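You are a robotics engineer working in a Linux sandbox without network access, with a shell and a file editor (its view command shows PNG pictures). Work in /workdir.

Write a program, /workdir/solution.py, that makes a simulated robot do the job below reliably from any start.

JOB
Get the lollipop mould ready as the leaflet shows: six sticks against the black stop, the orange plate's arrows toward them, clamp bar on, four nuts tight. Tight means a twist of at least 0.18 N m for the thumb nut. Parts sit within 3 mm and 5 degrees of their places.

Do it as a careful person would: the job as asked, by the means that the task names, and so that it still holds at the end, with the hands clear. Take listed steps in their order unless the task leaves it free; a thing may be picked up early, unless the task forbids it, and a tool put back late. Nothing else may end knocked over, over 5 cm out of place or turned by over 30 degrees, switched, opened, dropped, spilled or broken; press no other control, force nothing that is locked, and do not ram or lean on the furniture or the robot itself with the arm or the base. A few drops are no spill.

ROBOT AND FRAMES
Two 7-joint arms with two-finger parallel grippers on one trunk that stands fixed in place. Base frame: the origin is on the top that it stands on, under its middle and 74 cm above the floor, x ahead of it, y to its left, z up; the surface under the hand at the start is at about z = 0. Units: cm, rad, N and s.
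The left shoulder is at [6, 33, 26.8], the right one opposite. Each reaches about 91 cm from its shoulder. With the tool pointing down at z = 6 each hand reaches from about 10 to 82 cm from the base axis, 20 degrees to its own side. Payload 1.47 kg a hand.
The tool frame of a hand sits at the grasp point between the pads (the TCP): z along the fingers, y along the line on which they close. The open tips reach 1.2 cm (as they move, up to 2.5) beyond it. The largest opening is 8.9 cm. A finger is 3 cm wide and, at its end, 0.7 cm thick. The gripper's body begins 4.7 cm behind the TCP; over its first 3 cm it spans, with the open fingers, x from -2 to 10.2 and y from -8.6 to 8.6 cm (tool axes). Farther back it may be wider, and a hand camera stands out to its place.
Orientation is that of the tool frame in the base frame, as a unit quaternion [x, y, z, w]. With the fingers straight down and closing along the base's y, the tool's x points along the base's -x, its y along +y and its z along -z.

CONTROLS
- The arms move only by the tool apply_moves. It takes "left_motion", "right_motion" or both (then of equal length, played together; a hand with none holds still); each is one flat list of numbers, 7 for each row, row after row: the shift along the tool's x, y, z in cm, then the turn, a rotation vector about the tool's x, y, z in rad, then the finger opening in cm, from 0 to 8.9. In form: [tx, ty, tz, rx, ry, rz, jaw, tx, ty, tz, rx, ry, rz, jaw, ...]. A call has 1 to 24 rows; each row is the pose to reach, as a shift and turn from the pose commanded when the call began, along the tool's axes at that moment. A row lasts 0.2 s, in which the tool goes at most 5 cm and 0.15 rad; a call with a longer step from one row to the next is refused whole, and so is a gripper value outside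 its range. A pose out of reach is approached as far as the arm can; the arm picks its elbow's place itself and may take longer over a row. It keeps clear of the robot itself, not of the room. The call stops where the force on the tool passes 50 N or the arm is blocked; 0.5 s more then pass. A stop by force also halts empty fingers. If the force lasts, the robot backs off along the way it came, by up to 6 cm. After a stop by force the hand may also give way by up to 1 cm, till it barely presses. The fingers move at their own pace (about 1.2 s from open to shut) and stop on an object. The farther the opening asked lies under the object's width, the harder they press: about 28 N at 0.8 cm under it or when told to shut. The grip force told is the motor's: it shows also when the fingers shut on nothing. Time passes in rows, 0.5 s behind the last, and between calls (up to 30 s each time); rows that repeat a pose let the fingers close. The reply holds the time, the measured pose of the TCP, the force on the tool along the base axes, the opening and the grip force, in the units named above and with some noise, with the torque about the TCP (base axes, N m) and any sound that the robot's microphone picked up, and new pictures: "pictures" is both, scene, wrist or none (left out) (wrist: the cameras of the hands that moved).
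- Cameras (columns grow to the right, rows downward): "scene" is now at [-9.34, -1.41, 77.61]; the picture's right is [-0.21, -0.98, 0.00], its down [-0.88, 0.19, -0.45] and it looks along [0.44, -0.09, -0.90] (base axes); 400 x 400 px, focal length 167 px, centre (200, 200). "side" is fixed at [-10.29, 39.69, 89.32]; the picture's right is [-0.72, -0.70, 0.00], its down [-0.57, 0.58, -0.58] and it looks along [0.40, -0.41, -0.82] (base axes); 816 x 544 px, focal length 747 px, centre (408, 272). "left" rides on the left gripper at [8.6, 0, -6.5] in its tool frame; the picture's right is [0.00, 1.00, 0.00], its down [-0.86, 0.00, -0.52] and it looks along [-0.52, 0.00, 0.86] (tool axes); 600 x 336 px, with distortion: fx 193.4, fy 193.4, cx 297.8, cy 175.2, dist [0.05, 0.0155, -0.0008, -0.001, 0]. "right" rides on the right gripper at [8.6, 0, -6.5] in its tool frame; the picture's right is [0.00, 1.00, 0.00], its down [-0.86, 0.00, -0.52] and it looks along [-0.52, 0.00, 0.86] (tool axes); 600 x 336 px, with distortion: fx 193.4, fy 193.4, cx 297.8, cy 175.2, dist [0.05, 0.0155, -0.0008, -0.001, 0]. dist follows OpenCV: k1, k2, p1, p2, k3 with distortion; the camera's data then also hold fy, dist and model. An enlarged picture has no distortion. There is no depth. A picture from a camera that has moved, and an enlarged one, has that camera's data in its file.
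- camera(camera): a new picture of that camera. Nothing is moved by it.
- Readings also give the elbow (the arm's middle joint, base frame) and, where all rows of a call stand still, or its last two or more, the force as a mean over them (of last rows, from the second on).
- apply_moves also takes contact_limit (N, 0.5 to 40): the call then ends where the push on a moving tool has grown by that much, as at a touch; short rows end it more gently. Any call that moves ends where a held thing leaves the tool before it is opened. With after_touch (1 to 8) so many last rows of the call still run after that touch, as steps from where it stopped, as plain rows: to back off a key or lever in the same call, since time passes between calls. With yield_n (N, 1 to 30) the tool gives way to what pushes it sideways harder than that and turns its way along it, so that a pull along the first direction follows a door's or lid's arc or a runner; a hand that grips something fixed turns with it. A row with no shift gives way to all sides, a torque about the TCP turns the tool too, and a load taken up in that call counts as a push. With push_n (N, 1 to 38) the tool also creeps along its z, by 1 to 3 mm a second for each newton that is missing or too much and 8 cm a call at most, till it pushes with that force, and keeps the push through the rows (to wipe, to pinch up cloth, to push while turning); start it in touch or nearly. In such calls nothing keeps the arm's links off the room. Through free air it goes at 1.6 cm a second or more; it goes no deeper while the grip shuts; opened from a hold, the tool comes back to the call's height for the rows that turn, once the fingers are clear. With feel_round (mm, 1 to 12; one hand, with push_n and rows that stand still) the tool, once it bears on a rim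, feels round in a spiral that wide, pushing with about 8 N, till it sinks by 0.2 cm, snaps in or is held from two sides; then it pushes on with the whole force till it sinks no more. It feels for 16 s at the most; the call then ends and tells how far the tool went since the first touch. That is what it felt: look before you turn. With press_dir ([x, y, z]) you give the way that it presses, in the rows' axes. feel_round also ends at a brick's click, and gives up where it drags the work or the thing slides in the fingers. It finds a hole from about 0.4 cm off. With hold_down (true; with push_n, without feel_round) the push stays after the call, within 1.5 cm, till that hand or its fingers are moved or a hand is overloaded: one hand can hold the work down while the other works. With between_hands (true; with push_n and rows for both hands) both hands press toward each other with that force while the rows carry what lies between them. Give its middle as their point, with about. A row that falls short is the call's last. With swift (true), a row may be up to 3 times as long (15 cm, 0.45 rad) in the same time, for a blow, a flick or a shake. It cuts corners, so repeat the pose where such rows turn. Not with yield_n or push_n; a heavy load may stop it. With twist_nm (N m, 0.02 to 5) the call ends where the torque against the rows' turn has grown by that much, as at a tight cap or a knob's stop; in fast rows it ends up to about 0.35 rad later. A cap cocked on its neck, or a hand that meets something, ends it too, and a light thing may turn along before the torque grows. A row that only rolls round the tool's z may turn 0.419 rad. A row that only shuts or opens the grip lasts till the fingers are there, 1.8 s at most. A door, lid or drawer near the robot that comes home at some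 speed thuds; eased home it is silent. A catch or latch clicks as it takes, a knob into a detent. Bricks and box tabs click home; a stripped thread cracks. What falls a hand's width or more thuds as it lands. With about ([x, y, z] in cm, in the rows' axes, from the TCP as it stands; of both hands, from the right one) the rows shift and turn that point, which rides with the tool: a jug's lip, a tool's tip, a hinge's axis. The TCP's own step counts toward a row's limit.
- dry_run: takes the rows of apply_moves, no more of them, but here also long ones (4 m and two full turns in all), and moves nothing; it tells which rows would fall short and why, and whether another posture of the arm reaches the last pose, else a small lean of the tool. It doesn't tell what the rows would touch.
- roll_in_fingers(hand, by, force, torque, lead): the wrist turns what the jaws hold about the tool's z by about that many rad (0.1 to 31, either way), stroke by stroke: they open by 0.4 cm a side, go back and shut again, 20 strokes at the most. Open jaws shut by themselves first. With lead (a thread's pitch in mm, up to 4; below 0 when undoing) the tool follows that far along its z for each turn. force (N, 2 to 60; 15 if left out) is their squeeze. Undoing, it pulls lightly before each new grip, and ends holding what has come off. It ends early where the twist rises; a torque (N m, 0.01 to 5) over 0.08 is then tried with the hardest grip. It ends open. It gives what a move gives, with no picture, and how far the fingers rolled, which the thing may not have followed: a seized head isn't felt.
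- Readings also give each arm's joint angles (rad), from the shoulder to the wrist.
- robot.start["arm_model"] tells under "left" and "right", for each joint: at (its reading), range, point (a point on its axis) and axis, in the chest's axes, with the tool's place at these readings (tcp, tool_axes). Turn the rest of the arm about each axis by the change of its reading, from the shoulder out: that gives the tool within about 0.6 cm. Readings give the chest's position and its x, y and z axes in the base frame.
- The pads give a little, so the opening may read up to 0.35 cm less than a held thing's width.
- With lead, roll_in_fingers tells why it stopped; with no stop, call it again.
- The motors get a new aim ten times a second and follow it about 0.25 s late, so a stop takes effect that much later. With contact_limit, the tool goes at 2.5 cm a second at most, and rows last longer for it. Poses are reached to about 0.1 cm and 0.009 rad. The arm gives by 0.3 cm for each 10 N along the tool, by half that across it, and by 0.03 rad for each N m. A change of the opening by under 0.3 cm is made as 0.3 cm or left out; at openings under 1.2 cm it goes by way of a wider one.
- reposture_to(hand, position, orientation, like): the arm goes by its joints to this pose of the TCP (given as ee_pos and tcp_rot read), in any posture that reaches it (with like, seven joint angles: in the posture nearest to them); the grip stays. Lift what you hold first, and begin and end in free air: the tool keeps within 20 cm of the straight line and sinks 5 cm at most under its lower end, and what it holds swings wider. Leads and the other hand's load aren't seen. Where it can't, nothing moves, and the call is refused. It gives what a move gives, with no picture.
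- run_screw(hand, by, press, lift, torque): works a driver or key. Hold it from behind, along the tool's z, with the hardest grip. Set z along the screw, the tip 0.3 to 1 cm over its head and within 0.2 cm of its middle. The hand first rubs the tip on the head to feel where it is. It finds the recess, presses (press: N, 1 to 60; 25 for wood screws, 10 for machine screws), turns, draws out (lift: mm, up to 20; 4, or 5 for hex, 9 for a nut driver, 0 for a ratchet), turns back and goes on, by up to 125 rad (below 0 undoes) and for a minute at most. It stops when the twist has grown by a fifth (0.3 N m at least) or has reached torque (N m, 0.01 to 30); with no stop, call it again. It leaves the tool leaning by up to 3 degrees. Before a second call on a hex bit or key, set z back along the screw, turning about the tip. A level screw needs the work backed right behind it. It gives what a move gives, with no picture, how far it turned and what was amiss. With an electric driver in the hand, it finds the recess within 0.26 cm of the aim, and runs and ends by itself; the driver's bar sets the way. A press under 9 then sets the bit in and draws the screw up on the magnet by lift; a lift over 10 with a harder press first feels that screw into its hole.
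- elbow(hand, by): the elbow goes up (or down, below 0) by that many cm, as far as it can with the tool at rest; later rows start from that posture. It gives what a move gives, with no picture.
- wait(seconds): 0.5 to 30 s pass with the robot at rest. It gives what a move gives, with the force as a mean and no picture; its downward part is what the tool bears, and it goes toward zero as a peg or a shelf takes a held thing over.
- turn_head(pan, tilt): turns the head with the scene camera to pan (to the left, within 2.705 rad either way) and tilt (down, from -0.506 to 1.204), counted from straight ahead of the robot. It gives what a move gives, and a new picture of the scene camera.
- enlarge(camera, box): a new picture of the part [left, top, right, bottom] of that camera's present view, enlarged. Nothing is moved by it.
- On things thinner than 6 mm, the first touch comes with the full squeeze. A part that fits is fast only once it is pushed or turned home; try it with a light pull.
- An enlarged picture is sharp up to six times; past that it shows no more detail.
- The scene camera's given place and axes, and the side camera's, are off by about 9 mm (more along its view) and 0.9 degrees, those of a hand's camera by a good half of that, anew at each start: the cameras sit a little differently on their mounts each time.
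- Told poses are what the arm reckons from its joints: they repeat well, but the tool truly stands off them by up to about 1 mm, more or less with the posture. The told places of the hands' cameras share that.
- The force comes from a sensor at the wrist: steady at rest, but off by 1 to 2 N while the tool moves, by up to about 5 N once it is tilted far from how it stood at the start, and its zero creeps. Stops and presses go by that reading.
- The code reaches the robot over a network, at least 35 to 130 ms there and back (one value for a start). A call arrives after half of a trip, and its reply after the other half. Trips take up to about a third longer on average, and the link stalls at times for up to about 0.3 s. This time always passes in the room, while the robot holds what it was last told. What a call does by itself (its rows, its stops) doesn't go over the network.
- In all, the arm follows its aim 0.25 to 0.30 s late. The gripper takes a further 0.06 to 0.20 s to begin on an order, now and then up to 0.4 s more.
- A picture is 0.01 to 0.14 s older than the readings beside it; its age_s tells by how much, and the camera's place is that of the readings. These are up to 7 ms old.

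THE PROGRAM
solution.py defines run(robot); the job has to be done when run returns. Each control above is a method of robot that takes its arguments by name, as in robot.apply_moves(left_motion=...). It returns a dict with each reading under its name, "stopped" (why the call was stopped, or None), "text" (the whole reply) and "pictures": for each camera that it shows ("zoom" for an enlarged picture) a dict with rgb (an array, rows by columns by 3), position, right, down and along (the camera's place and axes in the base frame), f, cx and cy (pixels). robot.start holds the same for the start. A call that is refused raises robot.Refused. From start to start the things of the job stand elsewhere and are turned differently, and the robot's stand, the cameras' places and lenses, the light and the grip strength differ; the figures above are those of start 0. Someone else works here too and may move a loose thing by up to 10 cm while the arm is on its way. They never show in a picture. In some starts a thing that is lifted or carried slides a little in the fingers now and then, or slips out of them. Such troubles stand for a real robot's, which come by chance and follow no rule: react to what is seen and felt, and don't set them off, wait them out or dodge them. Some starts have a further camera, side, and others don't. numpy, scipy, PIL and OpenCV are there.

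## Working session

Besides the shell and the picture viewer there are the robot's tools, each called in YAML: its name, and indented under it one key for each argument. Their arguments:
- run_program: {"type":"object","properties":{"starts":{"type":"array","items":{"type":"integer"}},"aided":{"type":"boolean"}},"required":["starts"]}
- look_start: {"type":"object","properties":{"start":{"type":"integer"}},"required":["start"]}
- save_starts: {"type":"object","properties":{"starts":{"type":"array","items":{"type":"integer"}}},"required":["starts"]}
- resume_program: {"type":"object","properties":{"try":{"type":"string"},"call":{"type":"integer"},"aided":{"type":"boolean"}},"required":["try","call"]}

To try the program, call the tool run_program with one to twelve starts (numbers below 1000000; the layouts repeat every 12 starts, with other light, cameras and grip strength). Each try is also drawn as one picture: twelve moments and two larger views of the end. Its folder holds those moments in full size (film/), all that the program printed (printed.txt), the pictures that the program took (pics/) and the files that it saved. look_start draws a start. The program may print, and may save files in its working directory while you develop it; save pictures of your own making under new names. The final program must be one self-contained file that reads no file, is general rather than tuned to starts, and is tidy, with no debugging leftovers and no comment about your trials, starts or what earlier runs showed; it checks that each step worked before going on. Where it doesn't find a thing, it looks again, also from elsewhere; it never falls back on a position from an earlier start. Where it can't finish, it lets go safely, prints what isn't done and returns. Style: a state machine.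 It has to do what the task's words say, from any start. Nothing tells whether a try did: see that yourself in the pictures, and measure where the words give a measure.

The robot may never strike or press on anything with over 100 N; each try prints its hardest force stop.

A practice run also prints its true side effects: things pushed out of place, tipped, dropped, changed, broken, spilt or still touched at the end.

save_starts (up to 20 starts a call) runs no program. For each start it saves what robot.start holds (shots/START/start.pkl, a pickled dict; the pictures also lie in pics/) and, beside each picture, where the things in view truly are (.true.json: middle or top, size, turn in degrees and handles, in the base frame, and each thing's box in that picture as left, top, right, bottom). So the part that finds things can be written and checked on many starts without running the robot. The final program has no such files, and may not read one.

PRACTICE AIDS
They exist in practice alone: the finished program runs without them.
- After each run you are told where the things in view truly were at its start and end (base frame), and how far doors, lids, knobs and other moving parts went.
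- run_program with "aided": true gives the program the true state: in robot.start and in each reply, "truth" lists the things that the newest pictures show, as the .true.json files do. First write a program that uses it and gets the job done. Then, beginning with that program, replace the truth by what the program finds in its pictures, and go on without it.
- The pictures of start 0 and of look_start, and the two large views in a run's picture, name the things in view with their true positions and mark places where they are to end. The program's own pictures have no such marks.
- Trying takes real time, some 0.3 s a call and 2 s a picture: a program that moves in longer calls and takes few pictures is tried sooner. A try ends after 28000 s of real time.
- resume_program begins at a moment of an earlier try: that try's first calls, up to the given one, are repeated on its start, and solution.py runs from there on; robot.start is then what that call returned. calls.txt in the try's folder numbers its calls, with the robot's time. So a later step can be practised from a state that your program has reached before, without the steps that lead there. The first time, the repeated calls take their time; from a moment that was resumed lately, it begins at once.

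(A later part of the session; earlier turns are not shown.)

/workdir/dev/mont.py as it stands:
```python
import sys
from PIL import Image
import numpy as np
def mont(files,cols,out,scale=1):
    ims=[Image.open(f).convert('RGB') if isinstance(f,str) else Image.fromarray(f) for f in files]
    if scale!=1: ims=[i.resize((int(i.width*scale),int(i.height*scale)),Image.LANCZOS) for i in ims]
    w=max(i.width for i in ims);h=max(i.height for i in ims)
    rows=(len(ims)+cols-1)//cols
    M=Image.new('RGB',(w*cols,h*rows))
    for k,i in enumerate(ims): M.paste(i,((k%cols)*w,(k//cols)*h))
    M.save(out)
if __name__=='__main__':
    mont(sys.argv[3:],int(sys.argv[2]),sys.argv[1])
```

```bash
cd /workdir && wc -l src/*.py && cat src/g_job.py
```

```text
   99 src/a_geometry.py
  106 src/b_kinematics.py
  346 src/c_vision.py
  166 src/d_parts.py
  310 src/e_arm.py
  104 src/f_driver.py
  551 src/g_job.py
 1682 total
# ----------------------------------------------------------------------------------------- job

# Places (x, y toward the hand's own side, yaw) from which a hand looks over the table.
STATIONS = [(30, 14, 0.3), (30, 42, 0.5), (24, -4, 0), (32, 24, 1.5), (30, -4, -1.4), (32, 50, 1.4)]
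# Views of the mould (y on it, yaw, lean, distance) that tell where a camera sits on its hand.
CALIBRATION_VIEWS = [(0, 0, 0.3, 24), (-7, 0.9, 0, 20), (7, 1.8, 0, 20), (0, 2.8, 0.25, 20)]
# Circles on which a part that rests on its studs is moved round till its holes find them.
WIGGLES = (0.08, 0.15, 0.22, 0.3, 0.4, 0.15)
# How far a stud has to stand from an arm's base and from the mast for a hand to turn its nut.
BASE_ROOM, MAST_ROOM = 14.0, 10.5
BASE_GIRTH = 9.5        # How far from the axis of an arm's base a part can be lifted freely.
# A finger's outer side: how far out from its pad, and how far back from its tip.
FINGER_PROFILE = [(0, 0), (0.35, 0), (0.7, 0), (1.1, 1.0), (2.0, 2.6), (3.0, 2.6)]
TRIES = 10              # For each step.


class Step:
    """One part to put on: where it belongs on the mould, and where it is let go."""

    def __init__(self, name, part, place, yaw=0.0):
        self.name, self.part, self.seat = name, part, flat(place, yaw)
        self.failures = 0


class Job:
    """A state machine: each state is a method that returns the next state."""

    def __init__(self, robot):
        self.robot = robot
        self.left, self.right = Arm(robot, "left"), Arm(robot, "right")
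        self.left.other, self.right.other = self.right, self.left
        self.arm = self.left
        self.todo = [Step(f"stick {n}", STICK, (STOP_FACE + 5, y, 2.0), np.pi / 2)
                     for n, y in enumerate(SLOTS, 1)]
        self.todo += [Step(PLATE.name, PLATE, (3.9, 0, 2.0)), Step(BAR.name, BAR, (-3.9, 0, 2.3))]
        self.todo += [Step(f"nut {n}", NUT, (x, y, NUT_START))
                      for n, (x, y) in enumerate(STUDS, 1)]
        self.done = []
        self.mould = None       # Its pose.
        self.home = None        # Where it stood before it was slid to make room.
        self.slides = 0
        self.assembly = MOULD   # Its shape, with all that has been put on.
        self.known = []         # Poses of loose parts of the kind that is needed now.
        self.loose = None       # The one of them that is being fetched.
        self.astray = []        # The pose of a part that has missed its place.
        self.missed = []        # Poses of the tool at which it did not get a part.
        self.grip = None        # The tool's pose in that part's frame.
        self.holding = False
        self.askew = False      # Whether the part has turned or slid in the fingers.
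        self.on_stud = False    # Whether it is a nut that has been left on its stud.

    def run(self):
        state = self.prepare
        while state:
            try:
                state = state()
            except (Trouble, self.robot.Refused) as trouble:
                if not self.todo or state == self.give_up:
                    break
                print(f"{self.step.name}: {trouble}")
                self.step.failures += 1
                state = self.recover if self.step.failures < TRIES else self.give_up
        print("Not done: " + ", ".join(step.name for step in self.todo) if self.todo
              else "The mould is ready.")

    @property
    def step(self):
        return self.todo[0]

    @property
    def part(self):
        return self.step.part

    @property
    def seat(self):
        """Where the part is to go, in the base frame."""
        seat = level(self.mould @ self.step.seat)
        return raised(seat, self.step.seat[2, 3] - seat[2, 3])

    # States

    def prepare(self):
        """Clears the view with both arms and finds the mould."""
        arms = [self.left, self.right]
        for arm in arms[::-1] if self.right.tool[1, 3] < -25 else arms:
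            arm.park()
        self.find_mould()
        self.take_turn(self.arm)
        return self.make_room

    def make_room(self):
        """Slides the mould a little if a stud stands too near to the robot for a hand."""
        if self.slides >= 3 or self.room_round(self.mould) > 0.3:
            return self.find
        if self.home is None or gap(self.home, self.mould) > 5:
            self.home = self.mould
        self.slides += 1
        goal = self.roomier_place()
        if self.room_round(goal) < self.room_round(self.mould) + 0.3:
            return self.find
        ways = list(product((self.arm, self.arm.other), MOULD.grips()))
        scores = [min(0.5, *arm.rate([self.mould @ grip, goal @ grip])[1]) for arm, grip in ways]
        arm, grip = ways[np.argmax(scores)]
        self.take_turn(arm)
        arm.fingers(BLOCK_WIDTH + 1.2)
        arm.travel(raised(self.mould @ grip, 8), [self.mould @ grip, goal @ grip])
        self.track_mould()
        arm.move(raised(self.mould @ grip, 8), raised(self.mould @ grip, 4))
        if arm.feel(self.mould @ grip, 5, step=0.3):
            raise Trouble("the fingers met something on the way down to the mould")
        arm.fingers(BLOCK_WIDTH - 0.9)
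        arm.feel(goal @ grip, 30, step=0.15)
        self.mould = level(arm.tool @ inverse(grip))
        arm.fingers(BLOCK_WIDTH + 1.2)
        arm.rise(CRUISE_HEIGHT)
        self.track_mould()
        return self.make_room

    def find(self):
        """Finds a loose part for this step and settles the hand and the grip for it."""
        hands = [self.right, self.left] if isinstance(self.part, Strip) else [self.left, self.right]
        wanted = sum(step.part is self.part for step in self.todo) if self.part is NUT else 1
        for arm in hands[::-1] if self.step.failures % 4 == 3 else hands:
            if not self.known:
                self.take_turn(arm)
                self.known = self.survey(self.part, wanted + 9 * (self.step.failures >= 3))
        if not self.known:
            raise Trouble("no such part is in sight")
        arm, self.grip, index, turn = self.choose_grip(hands)
        self.loose = spun(self.known.pop(index), turn)
        self.take_turn(arm)
        return self.approach

    def approach(self):
        """Goes above the part and looks at it closely."""
        arm, part = self.arm, self.part
        pick = self.loose @ self.grip
        arm.fingers(part.size[0] + part.room + 2 * (part is BAR))
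        self.missed.append(pick)
        arm.travel(raised(pick, CRUISE_HEIGHT - pick[2, 3]), [pick])
        if not arm.in_reach(arm.straight([pick], 1.0)):
            raise Trouble(f"the {arm.side} hand cannot get down to it")
        views = arm.look_twice(part.corners(self.loose, 1.5))
        fit = best_fit(part, self.loose, part.spread(1.0, 0.4), part.spread(1.3, 1.5, 0.2), views,
                       floor=-part.bottom)
        if fit.support < part.least_support or part is PLATE and angle_between(
                PLATE.by_arrows(fit.place, views), fit.place) > 1:
            raise Trouble("it is not where it was seen")
        self.missed.pop()
        above_table = fit.place[2, 3] + part.bottom
        self.loose = raised(fit.place, -above_table * (above_table < 0.25))
        return self.pick

    def pick(self):
        """Takes the part, where the fingers have room, and lifts it."""
        arm, part = self.arm, self.part
        grips = np.array([shifted(self.grip, (0, y, 0)) for y in part.shifts])
        self.grip = grips[np.argmin(self.hindrance(self.loose @ grips) + 0.1 * np.abs(part.shifts))]
        pick = self.loose @ self.grip
        pick = raised(pick, self.overlap(pick))
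        self.missed.append(pick)
        clear = max(CARRY_HEIGHT - pick[2, 3], part.top - part.tip_height + 1.5)
        arm.move(raised(pick, clear + 1.5), raised(pick, clear), jaw=part.size[0] + part.room)
        if arm.feel(pick, 5, step=0.3):
            if arm.tool[2, 3] > pick[2, 3] + 0.45:
                raise Trouble("the fingers met something on the way down")
            arm.move(raised(arm.aim, 0.1))
        arm.fingers(max(0, part.size[0] - 0.9))
        if not self.has_hold():
            raise Trouble("the fingers did not get hold of it")
        x, _, z = apply(inverse(self.loose @ self.grip), arm.tool[:3, 3])
        self.grip = self.grip @ pose((x, 0, z))
        aside = self.way_out()
        self.loose = shifted(self.loose, aside)
        if arm.feel(raised(shifted(arm.aim, aside), 1.5), 7, step=0.5):
            self.check_hold()
            self.on_stud = part is NUT and gap(self.loose, self.seat) < 2
            raise Trouble("it does not come up with the fingers")
        self.holding, self.missed = True, self.missed[:-1]
        width, length = part.size
        arm.load = [(*apply(inverse(self.grip), (0, y, 0)), width / 2 + 2)
                    for y in np.linspace(-1, 1, 5) * (length - width) / 2]
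        arm.rise(CARRY_HEIGHT)
        self.check_hold()
        if isinstance(part, Strip):
            self.measure_grip()
        return self.carry

    def carry(self):
        """Brings the part over its place, and measures that place."""
        arm, part = self.arm, self.part
        arm.rise(CARRY_HEIGHT)
        q, scores = arm.rate([spun(self.seat, turn) @ self.grip for turn in part.turns])
        turn = part.turns[np.argmax(np.minimum(scores, 0.6) - 0.04 * np.abs(q[:, 6] - arm.q[6]))]
        self.step.seat = spun(self.step.seat, turn)
        put = self.seat @ self.grip
        above = raised(put, max(CARRY_HEIGHT - put[2, 3], 3))
        if part is PLATE:       # It would hide the mould from there.
            above = arm.first_good([shifted(above, out * self.mould[:3, 0]) for out in (7, 4, 0)])
        arm.travel(above, [put])
        self.measure_grip()
        before = self.mould
        self.track_mould()
        if gap(before, self.mould) > 2:
            return self.carry
        return self.lay if part is STICK else self.lower

    def lay(self):
        """Lays a stick in its grooves and slides it against the stop.

        Fingers that hold it off its middle may come down on the comb; it then sinks in by itself.
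        """
        arm, away = self.arm, self.mould[:3, 0]
        offset = away @ (self.seat @ self.grip - self.seat)[:3, 3]
        spare = np.clip(0.25 - offset / 2, 0.15, 0.45) + 0.3 * (self.step.failures % 2)
        put = shifted(self.seat, spare * away) @ self.grip
        on_comb = self.overlap(put) > 0.75
        if on_comb:
            put = shifted(put, (0.15 - spare) * away)
        arm.move(raised(put, arm.aim[2, 3] - put[2, 3]), raised(put, 1.3))
        arm.feel(raised(put, -0.3), 3, step=0.2)
        height = arm.tool[2, 3] - put[2, 3]
        self.check_hold()
        if height > (1.1 if on_comb else 0.65):
            raise Trouble(f"it came to rest {10 * height:.0f} mm too high")
        if not on_comb:
            arm.move(raised(arm.aim, 0.08))
            at_stop = shifted(arm.aim, -spare * away)
            for _ in range(3):
                arm.feel(shifted(at_stop, -0.55 * away), 2, step=0.06)
                if away @ (arm.tool - at_stop)[:3, 3] < 0.07:
                    break
            if height > 0.3:
                arm.feel(raised(arm.aim, -height), 3)
        self.let_go()
        arm.rise(CRUISE_HEIGHT)
        return self.inspect

    def lower(self):
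        """Lowers a part with holes onto its studs."""
        arm, part = self.arm, self.part
        put = self.seat @ self.grip
        arm.move(raised(put, arm.aim[2, 3] - put[2, 3]),
                 raised(put, STUD_TOP + 0.6 - self.seat[2, 3]))
        arm.feel(raised(put, -0.3), 3, step=0.12 if part is NUT else 0.2)
        allowed = 0.15 if part is NUT else 0.6
        for radius in WIGGLES:
            if arm.tool[2, 3] - put[2, 3] > allowed and self.has_hold():
                arm.wiggle(radius, 4)
        height = arm.tool[2, 3] - put[2, 3]
        self.check_hold()
        if height > (allowed if part is NUT else 0.9):
            raise Trouble(f"it came to rest {10 * height:.0f} mm too high")
        self.let_go()
        self.on_stud = part is NUT
        arm.rise(CRUISE_HEIGHT)
        return self.screw if part is NUT else self.inspect

    def screw(self):
        """Turns the nut down its stud and tightens it."""
        self.step.seat[2, 3] = NUT_START
        arm, first, sweep, posture = self.choose_sweep()
        self.take_turn(arm)
        start = flat(self.seat[:3, 3], first) @ NUT_GRIP
        arm.fingers(NUT.size[0] + NUT.room)
        arm.travel(raised(start, CRUISE_HEIGHT - start[2, 3]), [start], posture)
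        self.on_stud = False
        driver = Driver(arm, self.check_place()[:3, 3], first, sweep)
        self.on_stud = True
        driver.take_hold()
        driver.run_down()
        driver.tighten()
        arm.rise(CRUISE_HEIGHT)
        self.step.seat[2, 3] = NUT_SEAT
        return self.inspect

    def inspect(self):
        self.check_place()
        return self.next_step

    def next_step(self):
        step = self.todo.pop(0)
        self.done.append(step)
        self.on_stud = False
        self.assembly = self.assembly.joined(step.part, step.seat)
        if not self.todo:
            return self.finish
        if self.part is not step.part:
            self.known, self.missed = [], []
        if isinstance(step.part, Strip):
            self.track_mould()
        return self.make_room

    def recover(self):
        """Starts the step again from wherever the trouble has left it."""
        if self.holding and self.has_hold():
            return self.put_back if self.askew or self.step.failures % 4 == 3 else self.carry
        self.let_go()
        self.arm.rise(CRUISE_HEIGHT)
        if self.on_stud:
            return self.screw
        self.known, self.astray = self.astray, []
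        return self.make_room if self.mould is not None else self.prepare

    def put_back(self):
        """Sets down what is held where it came from."""
        arm, pick = self.arm, self.loose @ self.grip
        above = raised(pick, max(arm.aim[2, 3], CARRY_HEIGHT) - pick[2, 3])
        if gap(arm.aim, above) > 1:
            arm.rise(CRUISE_HEIGHT)
            arm.travel(raised(pick, CRUISE_HEIGHT - pick[2, 3]), [pick])
        arm.feel(raised(pick, -0.3), 4, step=0.3)
        if not self.askew:
            self.missed.append(pick)
        self.let_go()
        return self.recover

    def give_up(self):
        if self.holding and self.has_hold():
            self.put_back()
        self.let_go()
        return self.finish

    def finish(self):
        self.arm.park()

    # Hands

    def take_turn(self, arm):
        """Makes this the working arm."""
        if arm is not self.arm:
            self.arm.park()
            self.arm = arm
        arm.mould = self.mould
        if not arm.calibrated:
            self.calibrate()

    def has_hold(self):
        return abs(self.arm.width - self.part.size[0]) < 0.3 and self.arm.jaw < self.part.size[0]

    def check_hold(self):
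        if not self.has_hold():
            raise Trouble("it slipped out of the fingers")

    def let_go(self):
        self.arm.fingers(max(self.arm.jaw, self.part.size[0] + (0.55 if self.part is BAR else 0.9)))
        self.holding, self.askew, self.arm.load = False, False, []

    def overlap(self, tools, spare=0.0):
        """How far the shutting fingers would reach into the table or the mould at these poses."""
        width, room = self.part.size[0], self.part.room
        points = np.array([(x, side * ((width + room) / 2 + y), fingertip(width) - back, 1)
                           for x in np.linspace(-1.5, 1.5, 9) for side in (-1, 1)
                           for y, back in [(0.1 - room / 2, 0), *FINGER_PROFILE]])
        points = (points @ np.swapaxes(tools, -1, -2))[..., :3]
        ground = self.assembly.height_at(apply(inverse(self.mould), points), spare)
        return np.maximum(0, ground + 0.08 - points[..., 2]).max(-1)

    def hindrance(self, tools):
        """A toll for picks with little room for the fingers, and for such as have failed."""
        toll = 0.25 * sum(np.minimum(self.overlap(tools, spare), 1) for spare in (0.1, 0.45))
        for missed in self.missed:
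            toll += 0.3 * ((np.linalg.norm((tools - missed)[:, :2, 3], axis=1) < 1)
                           & (tools[:, :3, 0] @ missed[:3, 0] > 0.9))
        return toll

    def way_out(self):
        """The level shift that takes the part clear of an arm's base, if it lies close to one."""
        outs = np.vstack([(self.part.corners(self.loose) - arm.chain.shoulder) * (1, 1, 0)
                          for arm in (self.left, self.right)])
        distances = np.linalg.norm(outs, axis=1)
        return unit(outs[np.argmin(distances)]) * np.clip(BASE_GIRTH - distances.min(), 0, 2.5)

    def choose_grip(self, hands):
        """The arm, grip, known part and turn of it with which both pick and put are easiest.

        A part that lies on the mould goes first, and one that was missed before goes last.
        """
        part, options = self.part, []
        ways = list(product(range(len(self.known)), part.turns))
        places = np.array([spun(self.known[index], turn) for index, turn in ways])
        order = -2.0 * MOULD.covers(self.mould, places[:, :3, 3], 0.5)
        for missed in self.missed:
            order += 0.3 * (np.linalg.norm((places - missed)[:, :2, 3], axis=1) < 1.5)
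        for arm, grip in product(hands, part.grips()):
            lean = abs(lean_of(grip))
            strain = lean * (0.3 + 0.04 * abs(grip[1, 3])) + 2 * max(0, lean - 0.5)
            costs = order + strain + 0.25 * (arm is not hands[0])
            if options and max(option[0] for option in options) > 0.33 - costs.min():
                continue
            put = arm.rate([spun(self.seat, turn) @ grip for turn in part.turns])[1].max()
            q, picks = arm.rate(places @ grip)
            scores = np.minimum(picks, min(put, 0.4)) + 0.02 * picks - 0.015 * np.abs(q[:, 6])
            scores -= costs + self.hindrance(places @ grip)
            options += [(score, arm, grip, *way) for score, pick, way in zip(scores, picks, ways)
                        if min(pick, put) > 0.05]
        if not options:
            raise Trouble("no hand can take it to its place")
        return max(options, key=lambda option: option[0])[1:]

    def choose_sweep(self):
        """The arm, and its stretch of yaws, with which this nut is turned down soonest."""
        self.arm.other.mould = self.mould
        options = [(arm, *sweep) for arm in (self.arm, self.arm.other)
                   for sweep in Driver.sweeps(arm, self.seat[:3, 3])]
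        if not options:
            raise Trouble("no hand has room to turn it")
        return min(options, key=lambda option: 2.6 / option[2] + (option[0] is not self.arm))

    def room_round(self, mould):
        """How much more room the studs leave than the hands need."""
        studs = apply(mould, np.c_[STUDS, np.zeros(4)])[:, :2]
        return min(np.linalg.norm(studs - place[:2], axis=1).min() - room for place, room in (
            (self.left.chain.shoulder, BASE_ROOM), (self.right.chain.shoulder, BASE_ROOM),
            (np.zeros(2), MAST_ROOM)))

    def roomier_place(self):
        """The nearest place on bare table, within 4 cm of its home, with room round the studs."""
        middle = self.mould[:3, 3]
        self.arm.fingers(WIDE_OPEN)
        self.hover()
        view = self.arm.look(MOULD.corners(self.mould, 8))
        rgb, _, points = view.plan(middle[:2] - 24, middle[:2] + 24, 0, 4)
        taken = (colours(rgb)["any"] > 0.5) & view.shows(points, [MOULD.hull(self.mould, 1)])
        things = points[cv2.erode(taken.astype(np.uint8), np.ones((3, 3))) > 0]
        moves = [(x, y, turn) for x in np.arange(-4, 4.1, 0.5) for y in np.arange(-4, 4.1, 0.5)
                 for turn in np.arange(-0.24, 0.25, 0.06) if np.hypot(x, y) <= 4]
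        places = [spun(shifted(self.home, (x, y, 0)), turn) for x, y, turn in moves]
        merits = [min(self.room_round(place), 1.5) - 0.1 * np.linalg.norm([x, y, 10 * turn])
                  - 0.6 * MOULD.covers(place, things, 3).any()
                  for place, (x, y, turn) in zip(places, moves)]
        return next((places[index] for index in np.argsort(merits)[::-1]
                     if not MOULD.covers(places[index], things, 1.1).any()), self.mould)

    # Eyes

    def hover(self):
        """Takes the camera high over the mould."""
        arm, middle, yaw = self.arm, self.mould[:3, 3], yaw_of(self.mould)
        arm.travel(arm.first_good([arm.camera_at(middle, 30, yaw + turn, 0.4)
                                   for turn in (0, 0.5, -0.5, 1, -1)]))

    def overviews(self, first):
        """Pairs of wide pictures: of the mould if something has gone wrong, then of the table."""
        arm = self.arm
        if self.step.failures and self.mould is not None:
            self.hover()
            yield arm.look_twice()
        for x, y, yaw in STATIONS[first:] + STATIONS[:first]:
            views = []
            for back in (0, 6):
                arm.travel(arm.first_good([downward((x - back + out, arm.sign * (y - back), 27),
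                                                    arm.sign * (yaw + turn), 0.4)
                                           for out in (0, 5) for turn in (0, 0.5, -0.5)]))
                views.append(arm.look())
            yield views

    def survey(self, part, wanted):
        """Looks over the table, from one place after another, till enough loose parts are found."""
        found = []
        taken = [self.mould @ step.seat for step in self.done if step.part is part]
        if not self.holding:
            self.arm.fingers(WIDE_OPEN)
        for views in self.overviews(1 if isinstance(part, Strip) else 0):
            for fit in sightings(views, part):
                if all(np.hypot(*(fit.place - other)[:2, 3]) > 1.5 for other in found + taken):
                    found.append(PLATE.by_arrows(fit.place, views) if part is PLATE else fit.place)
            if len(found) >= wanted:
                break
        return found

    def find_mould(self):
        mould, self.arm.mould = self.survey(MOULD, 1), None
        if not mould:
            raise Trouble("the mould is not in sight")
        self.mould = self.arm.mould = flat((*mould[0][:2, 3], 0), yaw_of(mould[0]))

    def calibrate(self):
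        """Finds where the camera really sits on the hand, from several views of the mould."""
        arm, fits = self.arm, []
        arm.fingers(WIDE_OPEN)
        for y, yaw, lean, distance in CALIBRATION_VIEWS:
            arm.travel(arm.first_good([
                arm.camera_at(apply(self.mould, (0, arm.sign * y + aside, 2)), distance + more,
                              yaw_of(self.mould) + arm.sign * (yaw + turn), lean)
                for more in (0, 4) for aside in (0, -5, 5) for turn in (0, 0.3, -0.3)]))
            view = arm.look(MOULD.corners(self.mould, 1.5))
            fit = Fit(self.assembly, self.mould, (1.6, 1.6, 1.3, 0.015, 0.015, 0.05), [view])
            if fit.support > 0.6:
                fits.append(fit)
                arm.mount, self.mould, error = true_mount(fits, arm.told_mount)
        if len(fits) < 3 or error > 0.0015:
            arm.mount = arm.told_mount
            self.find_mould()
            raise Trouble("the views of the mould do not agree")
        arm.calibrated = True

    def track_mould(self):
        """Measures the mould anew from where the hand is; looks for it if it is not there."""
        arm = self.arm
        hidden = [self.part.hull(arm.tool @ inverse(self.grip))] if self.holding else []
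        fit = best_fit(self.assembly, level(self.mould), (0.3, 0.3, 0.15, 0.002, 0.002, 0.015),
                       (1.8, 1.8, 0.2, 0.002, 0.002, 0.1),
                       [arm.look(MOULD.corners(self.mould, 1))], hidden)
        if fit.support < 0.5:
            self.find_mould()
            raise Trouble("the mould was not where it had been")
        self.mould = arm.mould = fit.place

    def measure_grip(self):
        """Measures how the part lies in the fingers."""
        arm, part = self.arm, self.part
        arm.settle()
        guess = arm.tool @ inverse(self.grip)
        views = [arm.look([point for point in part.corners(guess, 1.5 if part is STICK else 0.5)
                           if apply(inverse(arm.tool), point)[0] > -7])]
        fit = best_fit(part, guess, *part.in_hand, views)
        self.check_hold()
        slip = np.abs(part.corners(fit.place) - part.corners(guess)).max()
        if (fit.support < 0.55 or slip > 0.8) and self.step.failures < TRIES / 2:
            self.askew = True
            raise Trouble("it has moved in the fingers")
        if fit.support > 0.5:
            self.grip = inverse(fit.place) @ arm.tool

    def check_place(self):
        """Makes sure that the part sits where it belongs, and returns its pose."""
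        part, seat = self.part, self.seat
        views = self.arm.look_twice(part.corners(seat, 1.5))
        fit = best_fit(part, seat, part.spread(0.4, 0.3), part.spread(1.2, 1.5, 0.15), views,
                       self.assembly.solid(self.mould), floor=min(seat[2, 3], NUT_SEAT))
        if fit.support < part.least_support:
            raise Trouble("it is not to be seen in its place")
        if not self.is_seated(fit.place):
            self.track_mould()      # It may have moved along with the part.
        if not self.is_seated(fit.place):
            self.astray = [fit.place]
            raise Trouble("it does not sit right")
        return fit.place

    def is_seated(self, place):
        """A part that is down on its studs is in place even if it has dragged the mould a bit."""
        part = self.part
        ends = [(0, side * part.size[1] / 2, part.top) for side in (-1, 1)]
        miss = apply(place, ends) - apply(self.seat, ends)
        aside, above = (0.2, 0.4) if part is STICK else (0.7, 0.3)
        return np.abs(miss[:, :2]).max() < aside and miss[:, 2].max() < above


def run(robot):
    Job(robot).run()
```

```bash
cd /workdir && cat dev/tr.sh dev/tb.sh dev/lib.py dev/hooks.py; ls runs/025_start80 | head -40
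```

```text
#!/bin/bash
# tr.sh run from-pattern nlines
sed -n "/$2/,\$p" /workdir/runs/$1/trace.txt | grep -v "dry_r every\|enlar" | awk '/fit stick/{ if(c++<2) print; next} {c=0; print}' | sed 's/ q\[[^]]*\]//; s/stopped in row \([0-9]*\) ([a-z]* hand):/STOP\1/; s/the force on the tool changed.*/force/; s/; the commanded.*//; s/ apply / /; s/ p-\?0.000 r-\?0.000//' | cut -c1-${4:-170} | head -${3:-40}
#!/bin/bash
# tb.sh run before after [width] : context round each TROUBLE
grep -v "dry_r every\|enlar" /workdir/runs/$1/trace.txt | sed 's/ q\[[^]]*\]//; s/stopped in row \([0-9]*\) ([a-z]* hand):/STOP\1/; s/the force on the tool changed.*/force/; s/; the commanded.*//; s/ apply / /; s/ p-\?0.000 r-\?0.000//; s/ T\[[^]]*\]//' | grep -B$2 -A$3 "${5:-TROUBLE}" | cut -c1-${4:-150}
import sys,pickle,glob,time,os
sys.path[:0]=['/workdir/dev']
exec(''.join(open(f).read() for f in sorted(glob.glob('/workdir/src/[a-z]_*.py'))))
from mont import mont
np.set_printoptions(precision=3,suppress=True,linewidth=200)
def load(run):
    out=[]
    for d in pickle.load(open(f'/workdir/runs/{run}/views.pkl','rb')):
        v=View(dict(rgb=d['rgb'],f=d['f'],cx=d['centre'][0]+.5,cy=d['centre'][1]+.5),d['tool'],d['mount'],d['opening'])
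        v.d=d; v.tag=d['tag']; v.side=d['side']; v.index=len(out); out.append(v)
    return out
def tpose(t,z=0): return flat(t['centre'][:2]+[z],np.radians(t['yaw']+90))
def draw(v,items,scale=1.0,hidden=()):
    im=cv2.resize(v.rgb,None,fx=scale,fy=scale,interpolation=cv2.INTER_CUBIC)
    for sh,pl in items:
        rows=sh.outline(apply(inverse(pl),v.camera[:3,3]));P=apply(pl,rows[:,:3]);P=P[v.shows(P,sh.solid(pl)+list(hidden))]
        for u in v.project(P): cv2.circle(im,tuple(np.round(((u+0.5)*scale-0.5)*8).astype(int).tolist()),6,(255,0,0),-1,cv2.LINE_AA,3)
    return im


# ======== development hooks ========
import pickle, time, os, traceback
np.set_printoptions(precision=2, suppress=True, linewidth=200)
VIEWS=[]; NOW={'t':0,'truth':None,'tag':''}
def note(*a): print('   #',*a,file=NOW['spy'].f,flush=True)
def ps(T): return f"{np.round(T[:3,3],2).tolist()} y{np.degrees(yaw_of(T)):.1f} p{T[2,1]:.3f} r{T[2,0]:.3f}"
class Spy:
    def __init__(s,r): s.r=r; s.start=r.start; s.Refused=r.Refused; s.f=open('trace.txt','w'); s.n=0; NOW['truth']=r.start.get('truth'); NOW['spy']=s
    def __getattr__(s,k):
        def call(**kw):
            t=time.time()
            try: rep=getattr(s.r,k)(**kw)
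            except s.r.Refused as e:
                print('REFUSED',k,str(e)[:200],file=s.f,flush=True); raise
            s.n+=1
            if 'time' in rep: NOW['t']=rep['time']
            if rep.get('truth'): NOW['truth']=rep['truth']
            h=kw.get('hand') or ('left' if 'left_motion' in kw else 'right' if 'right_motion' in kw else None)
            o=f"{s.n} {NOW['t']:.1f} {k[:5]} "
            if k=='dry_run': o+=rep['text'].replace('\n',' ')[:200]
            elif h:
                T=pose(rep[h+'_ee_pos'],Rotation.from_quat(rep[h+'_tcp_rot']).as_rotvec())
                o+=f"{h[0].upper()}{len(kw.get(h+'_motion',[]))//7} {rep[h+'_ee_pos']} y{np.degrees(yaw_of(T)):.1f} l{lean_of(T):.2f} w{rep[h+'_grip_width']} g{rep[h+'_grip_force']} F{rep[h+'_contact_force']} T{rep[h+'_wrist_torque']} q{np.round(rep[h+'_joint angles'],1).tolist()} ".replace(', ',',')+rep['text'].split('head pan')[-1].partition('\n')[2].replace('\n',' ')[:200]
            elif k=='wait': return rep
            elif k=='enlarge': o+=f"{kw['box']} view{len(VIEWS)}"
            print(o,file=s.f,flush=True)
            return rep
        return call
_look=Arm.look
def look(self,*a,**k):
    v=_look(self,*a,**k)
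    VIEWS.append(dict(tag=NOW['tag'],side=self.side,t=NOW['t'],truth=NOW['truth'],rgb=v.rgb,f=v.focal,centre=v.centre,tool=v.tool.copy(),mount=v.mount.copy(),told=self.told_mount,opening=v.opening,fits=[])); v.index=len(VIEWS)-1
    return v
Arm.look=look
_fit=Fit.__init__
def fit_init(self,shape,guess,spread,views,hidden_by=()):
    _fit(self,shape,guess,spread,views,hidden_by)
    name=getattr(shape,'name','assembly')
    if NOW['tag'].endswith('calibrate'): note('fit',name,[v.index for v in views],f'sup {self.support:.2f}',ps(self.place))
    for v in views: VIEWS[v.index]['fits'].append(dict(name=name,guess=guess,place=self.place,spread=spread,support=self.support,hidden=list(hidden_by),shape=(shape.edges,shape.rods,shape.boxes) if name=='assembly' else None,views=[w.index for w in views]))
Fit.__init__=fit_init
_best=best_fit
def best_fit(shape,guess,usual,unusual,views,*a,**k):
    f=_best(shape,guess,usual,unusual,views,*a,**k); d=inverse(guess)@f.place
    views[0].best=f; VIEWS[views[0].index].setdefault('best',[]).append(dict(name=getattr(shape,'name','assembly'),guess=guess,place=f.place,support=f.support))
    if not NOW['tag'].endswith('survey'): note('fit',getattr(shape,'name','assembly'),[v.index for v in views],f'sup {f.support:.2f}',ps(f.place),'d',np.round(np.r_[10*d[:3,3],1e3*turn_of(d)],1).tolist())
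    return f
def dump(): pickle.dump(VIEWS,open('views.pkl','wb'))
def truth_near(frame,place,part):
    key={STICK:'lollipop stick',PLATE:'top plate',BAR:'clamp bar',NUT:'thumb nut'}[part]
    T=[t for t in NOW['truth'] or [] if key in t['name']]
    if not T: return None
    t=min(T,key=lambda t:np.linalg.norm(t['centre']-place[:3,3]))
    return apply(inverse(frame),np.array(t['centre'])-(0,0,part.middle)).round(2).tolist(),t['yaw']
def save(J,name):
    d=dict(state=name,arm=J.arm.side,todo=len(J.todo),job={k:getattr(J,k) for k in 'mould known loose grip holding home slides on_stud askew missed'.split()},
      assembly=(J.assembly.edges,J.assembly.rods,J.assembly.boxes),start={k:J.robot.start[k] for k in('arm_model','chest position')},
      arms={a.side:{k:(getattr(a,k) if k!='lens' else a.lens) for k in 'jaw resting mould load lens told_mount mount calibrated'.split()} for a in(J.left,J.right)})
    pickle.dump(d,open(f"state_{NOW['spy'].n}.pkl",'wb'))
def restore(robot,path):
    d=pickle.load(open(path,'rb')); st=dict(robot.start); st.update(d['start']); st['pictures']={s:d['arms'][s]['lens'] for s in d['arms']}
    spy=Spy(robot); spy.start=st; spy.n=int(path.split('_')[-1][:-4])
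    if 'left_ee_pos' not in st: st.update({k:v for k,v in robot.wait(seconds=0.5).items() if k!='pictures'}); spy.n+=1
    J=Job(spy)
    for k,v in d['job'].items(): setattr(J,k,v)
    for a in(J.left,J.right):
        for k,v in d['arms'][a.side].items(): setattr(a,k,v)
    J.arm=getattr(J,d['arm']); J.done,J.todo=J.todo[:-d['todo']],J.todo[-d['todo']:]
    J.assembly=Shape([d['assembly'][0]],*d['assembly'][1:]); J.prepare=getattr(J,d['state'])
    return J
RESUME=None
def _wrap(name):
    f=getattr(Job,name)
    def g(self,*a,**k):
        NOW['tag']=(self.step.name if self.todo else '')+':'+name
        if name!='make_room': print('==',NOW['tag'],f"t={NOW['t']:.0f} call={NOW['spy'].n}",file=NOW['spy'].f,flush=True)
        if name in('find','screw','carry','make_room'): save(self,name)
        try: r=f(self,*a,**k)
        except Trouble as e: note('TROUBLE',name,e); raise
        if name=='roomier_place': note('room',ps(self.mould),self.room_round(self.mould),'->',ps(r),self.room_round(r))
        if name=='survey': note('found',[ps(p) for p in r])
        if name=='calibrate': d=inverse(self.arm.told_mount)@self.arm.mount; note('mount',d[:3,3],turn_of(d)*1e3,ps(self.mould))
        if name=='measure_grip': note('part in tool',ps(inverse(self.grip)),'true',truth_near(self.arm.tool,self.arm.tool@inverse(self.grip),self.part))
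        if name=='track_mould' and self.holding: note('grip',inverse(self.grip)[:3,3].round(2).tolist(),'true',truth_near(self.arm.tool,self.arm.tool@inverse(self.grip),self.part))
        if name=='approach': note('true',truth_near(self.loose,self.loose,self.part))
        if name=='check_place': note('true',truth_near(self.seat,self.seat,self.part))
        if name=='choose_sweep': note('sweep',r[0].side,np.round(r[1:3],2))
        if name=='next_step' and STOP_AFTER and self.done[-1].name==STOP_AFTER: return None
        return r
    g.__name__=name
    setattr(Job,name,g)
STOP_AFTER=None
for _n in 'prepare find approach pick carry lay lower make_room check_place roomier_place inspect screw next_step recover put_back give_up finish survey calibrate track_mould measure_grip choose_sweep'.split(): _wrap(_n)
def run(robot):
    t0=time.time()
    try: (restore(robot,RESUME) if RESUME else Job(Spy(robot))).run()
    except Exception: traceback.print_exc()
    finally: dump()
    print(f"sim {NOW['t']:.0f}s real {time.time()-t0:.0f}s")
calls.txt
film
film.png
pics
printed.txt
solution.py
state_1017.pkl
state_104.pkl
state_1076.pkl
state_120.pkl
state_148.pkl
state_164.pkl
state_179.pkl
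state_199.pkl
state_216.pkl
state_245.pkl
state_26.pkl
state_279.pkl
state_296.pkl
state_336.pkl
state_352.pkl
state_375.pkl
state_391.pkl
state_415.pkl
state_424.pkl
state_46.pkl
state_479.pkl
state_492.pkl
state_501.pkl
state_558.pkl
state_571.pkl
state_575.pkl
state_602.pkl
state_611.pkl
state_62.pkl
state_666.pkl
state_674.pkl
state_696.pkl
state_718.pkl
state_75.pkl
```

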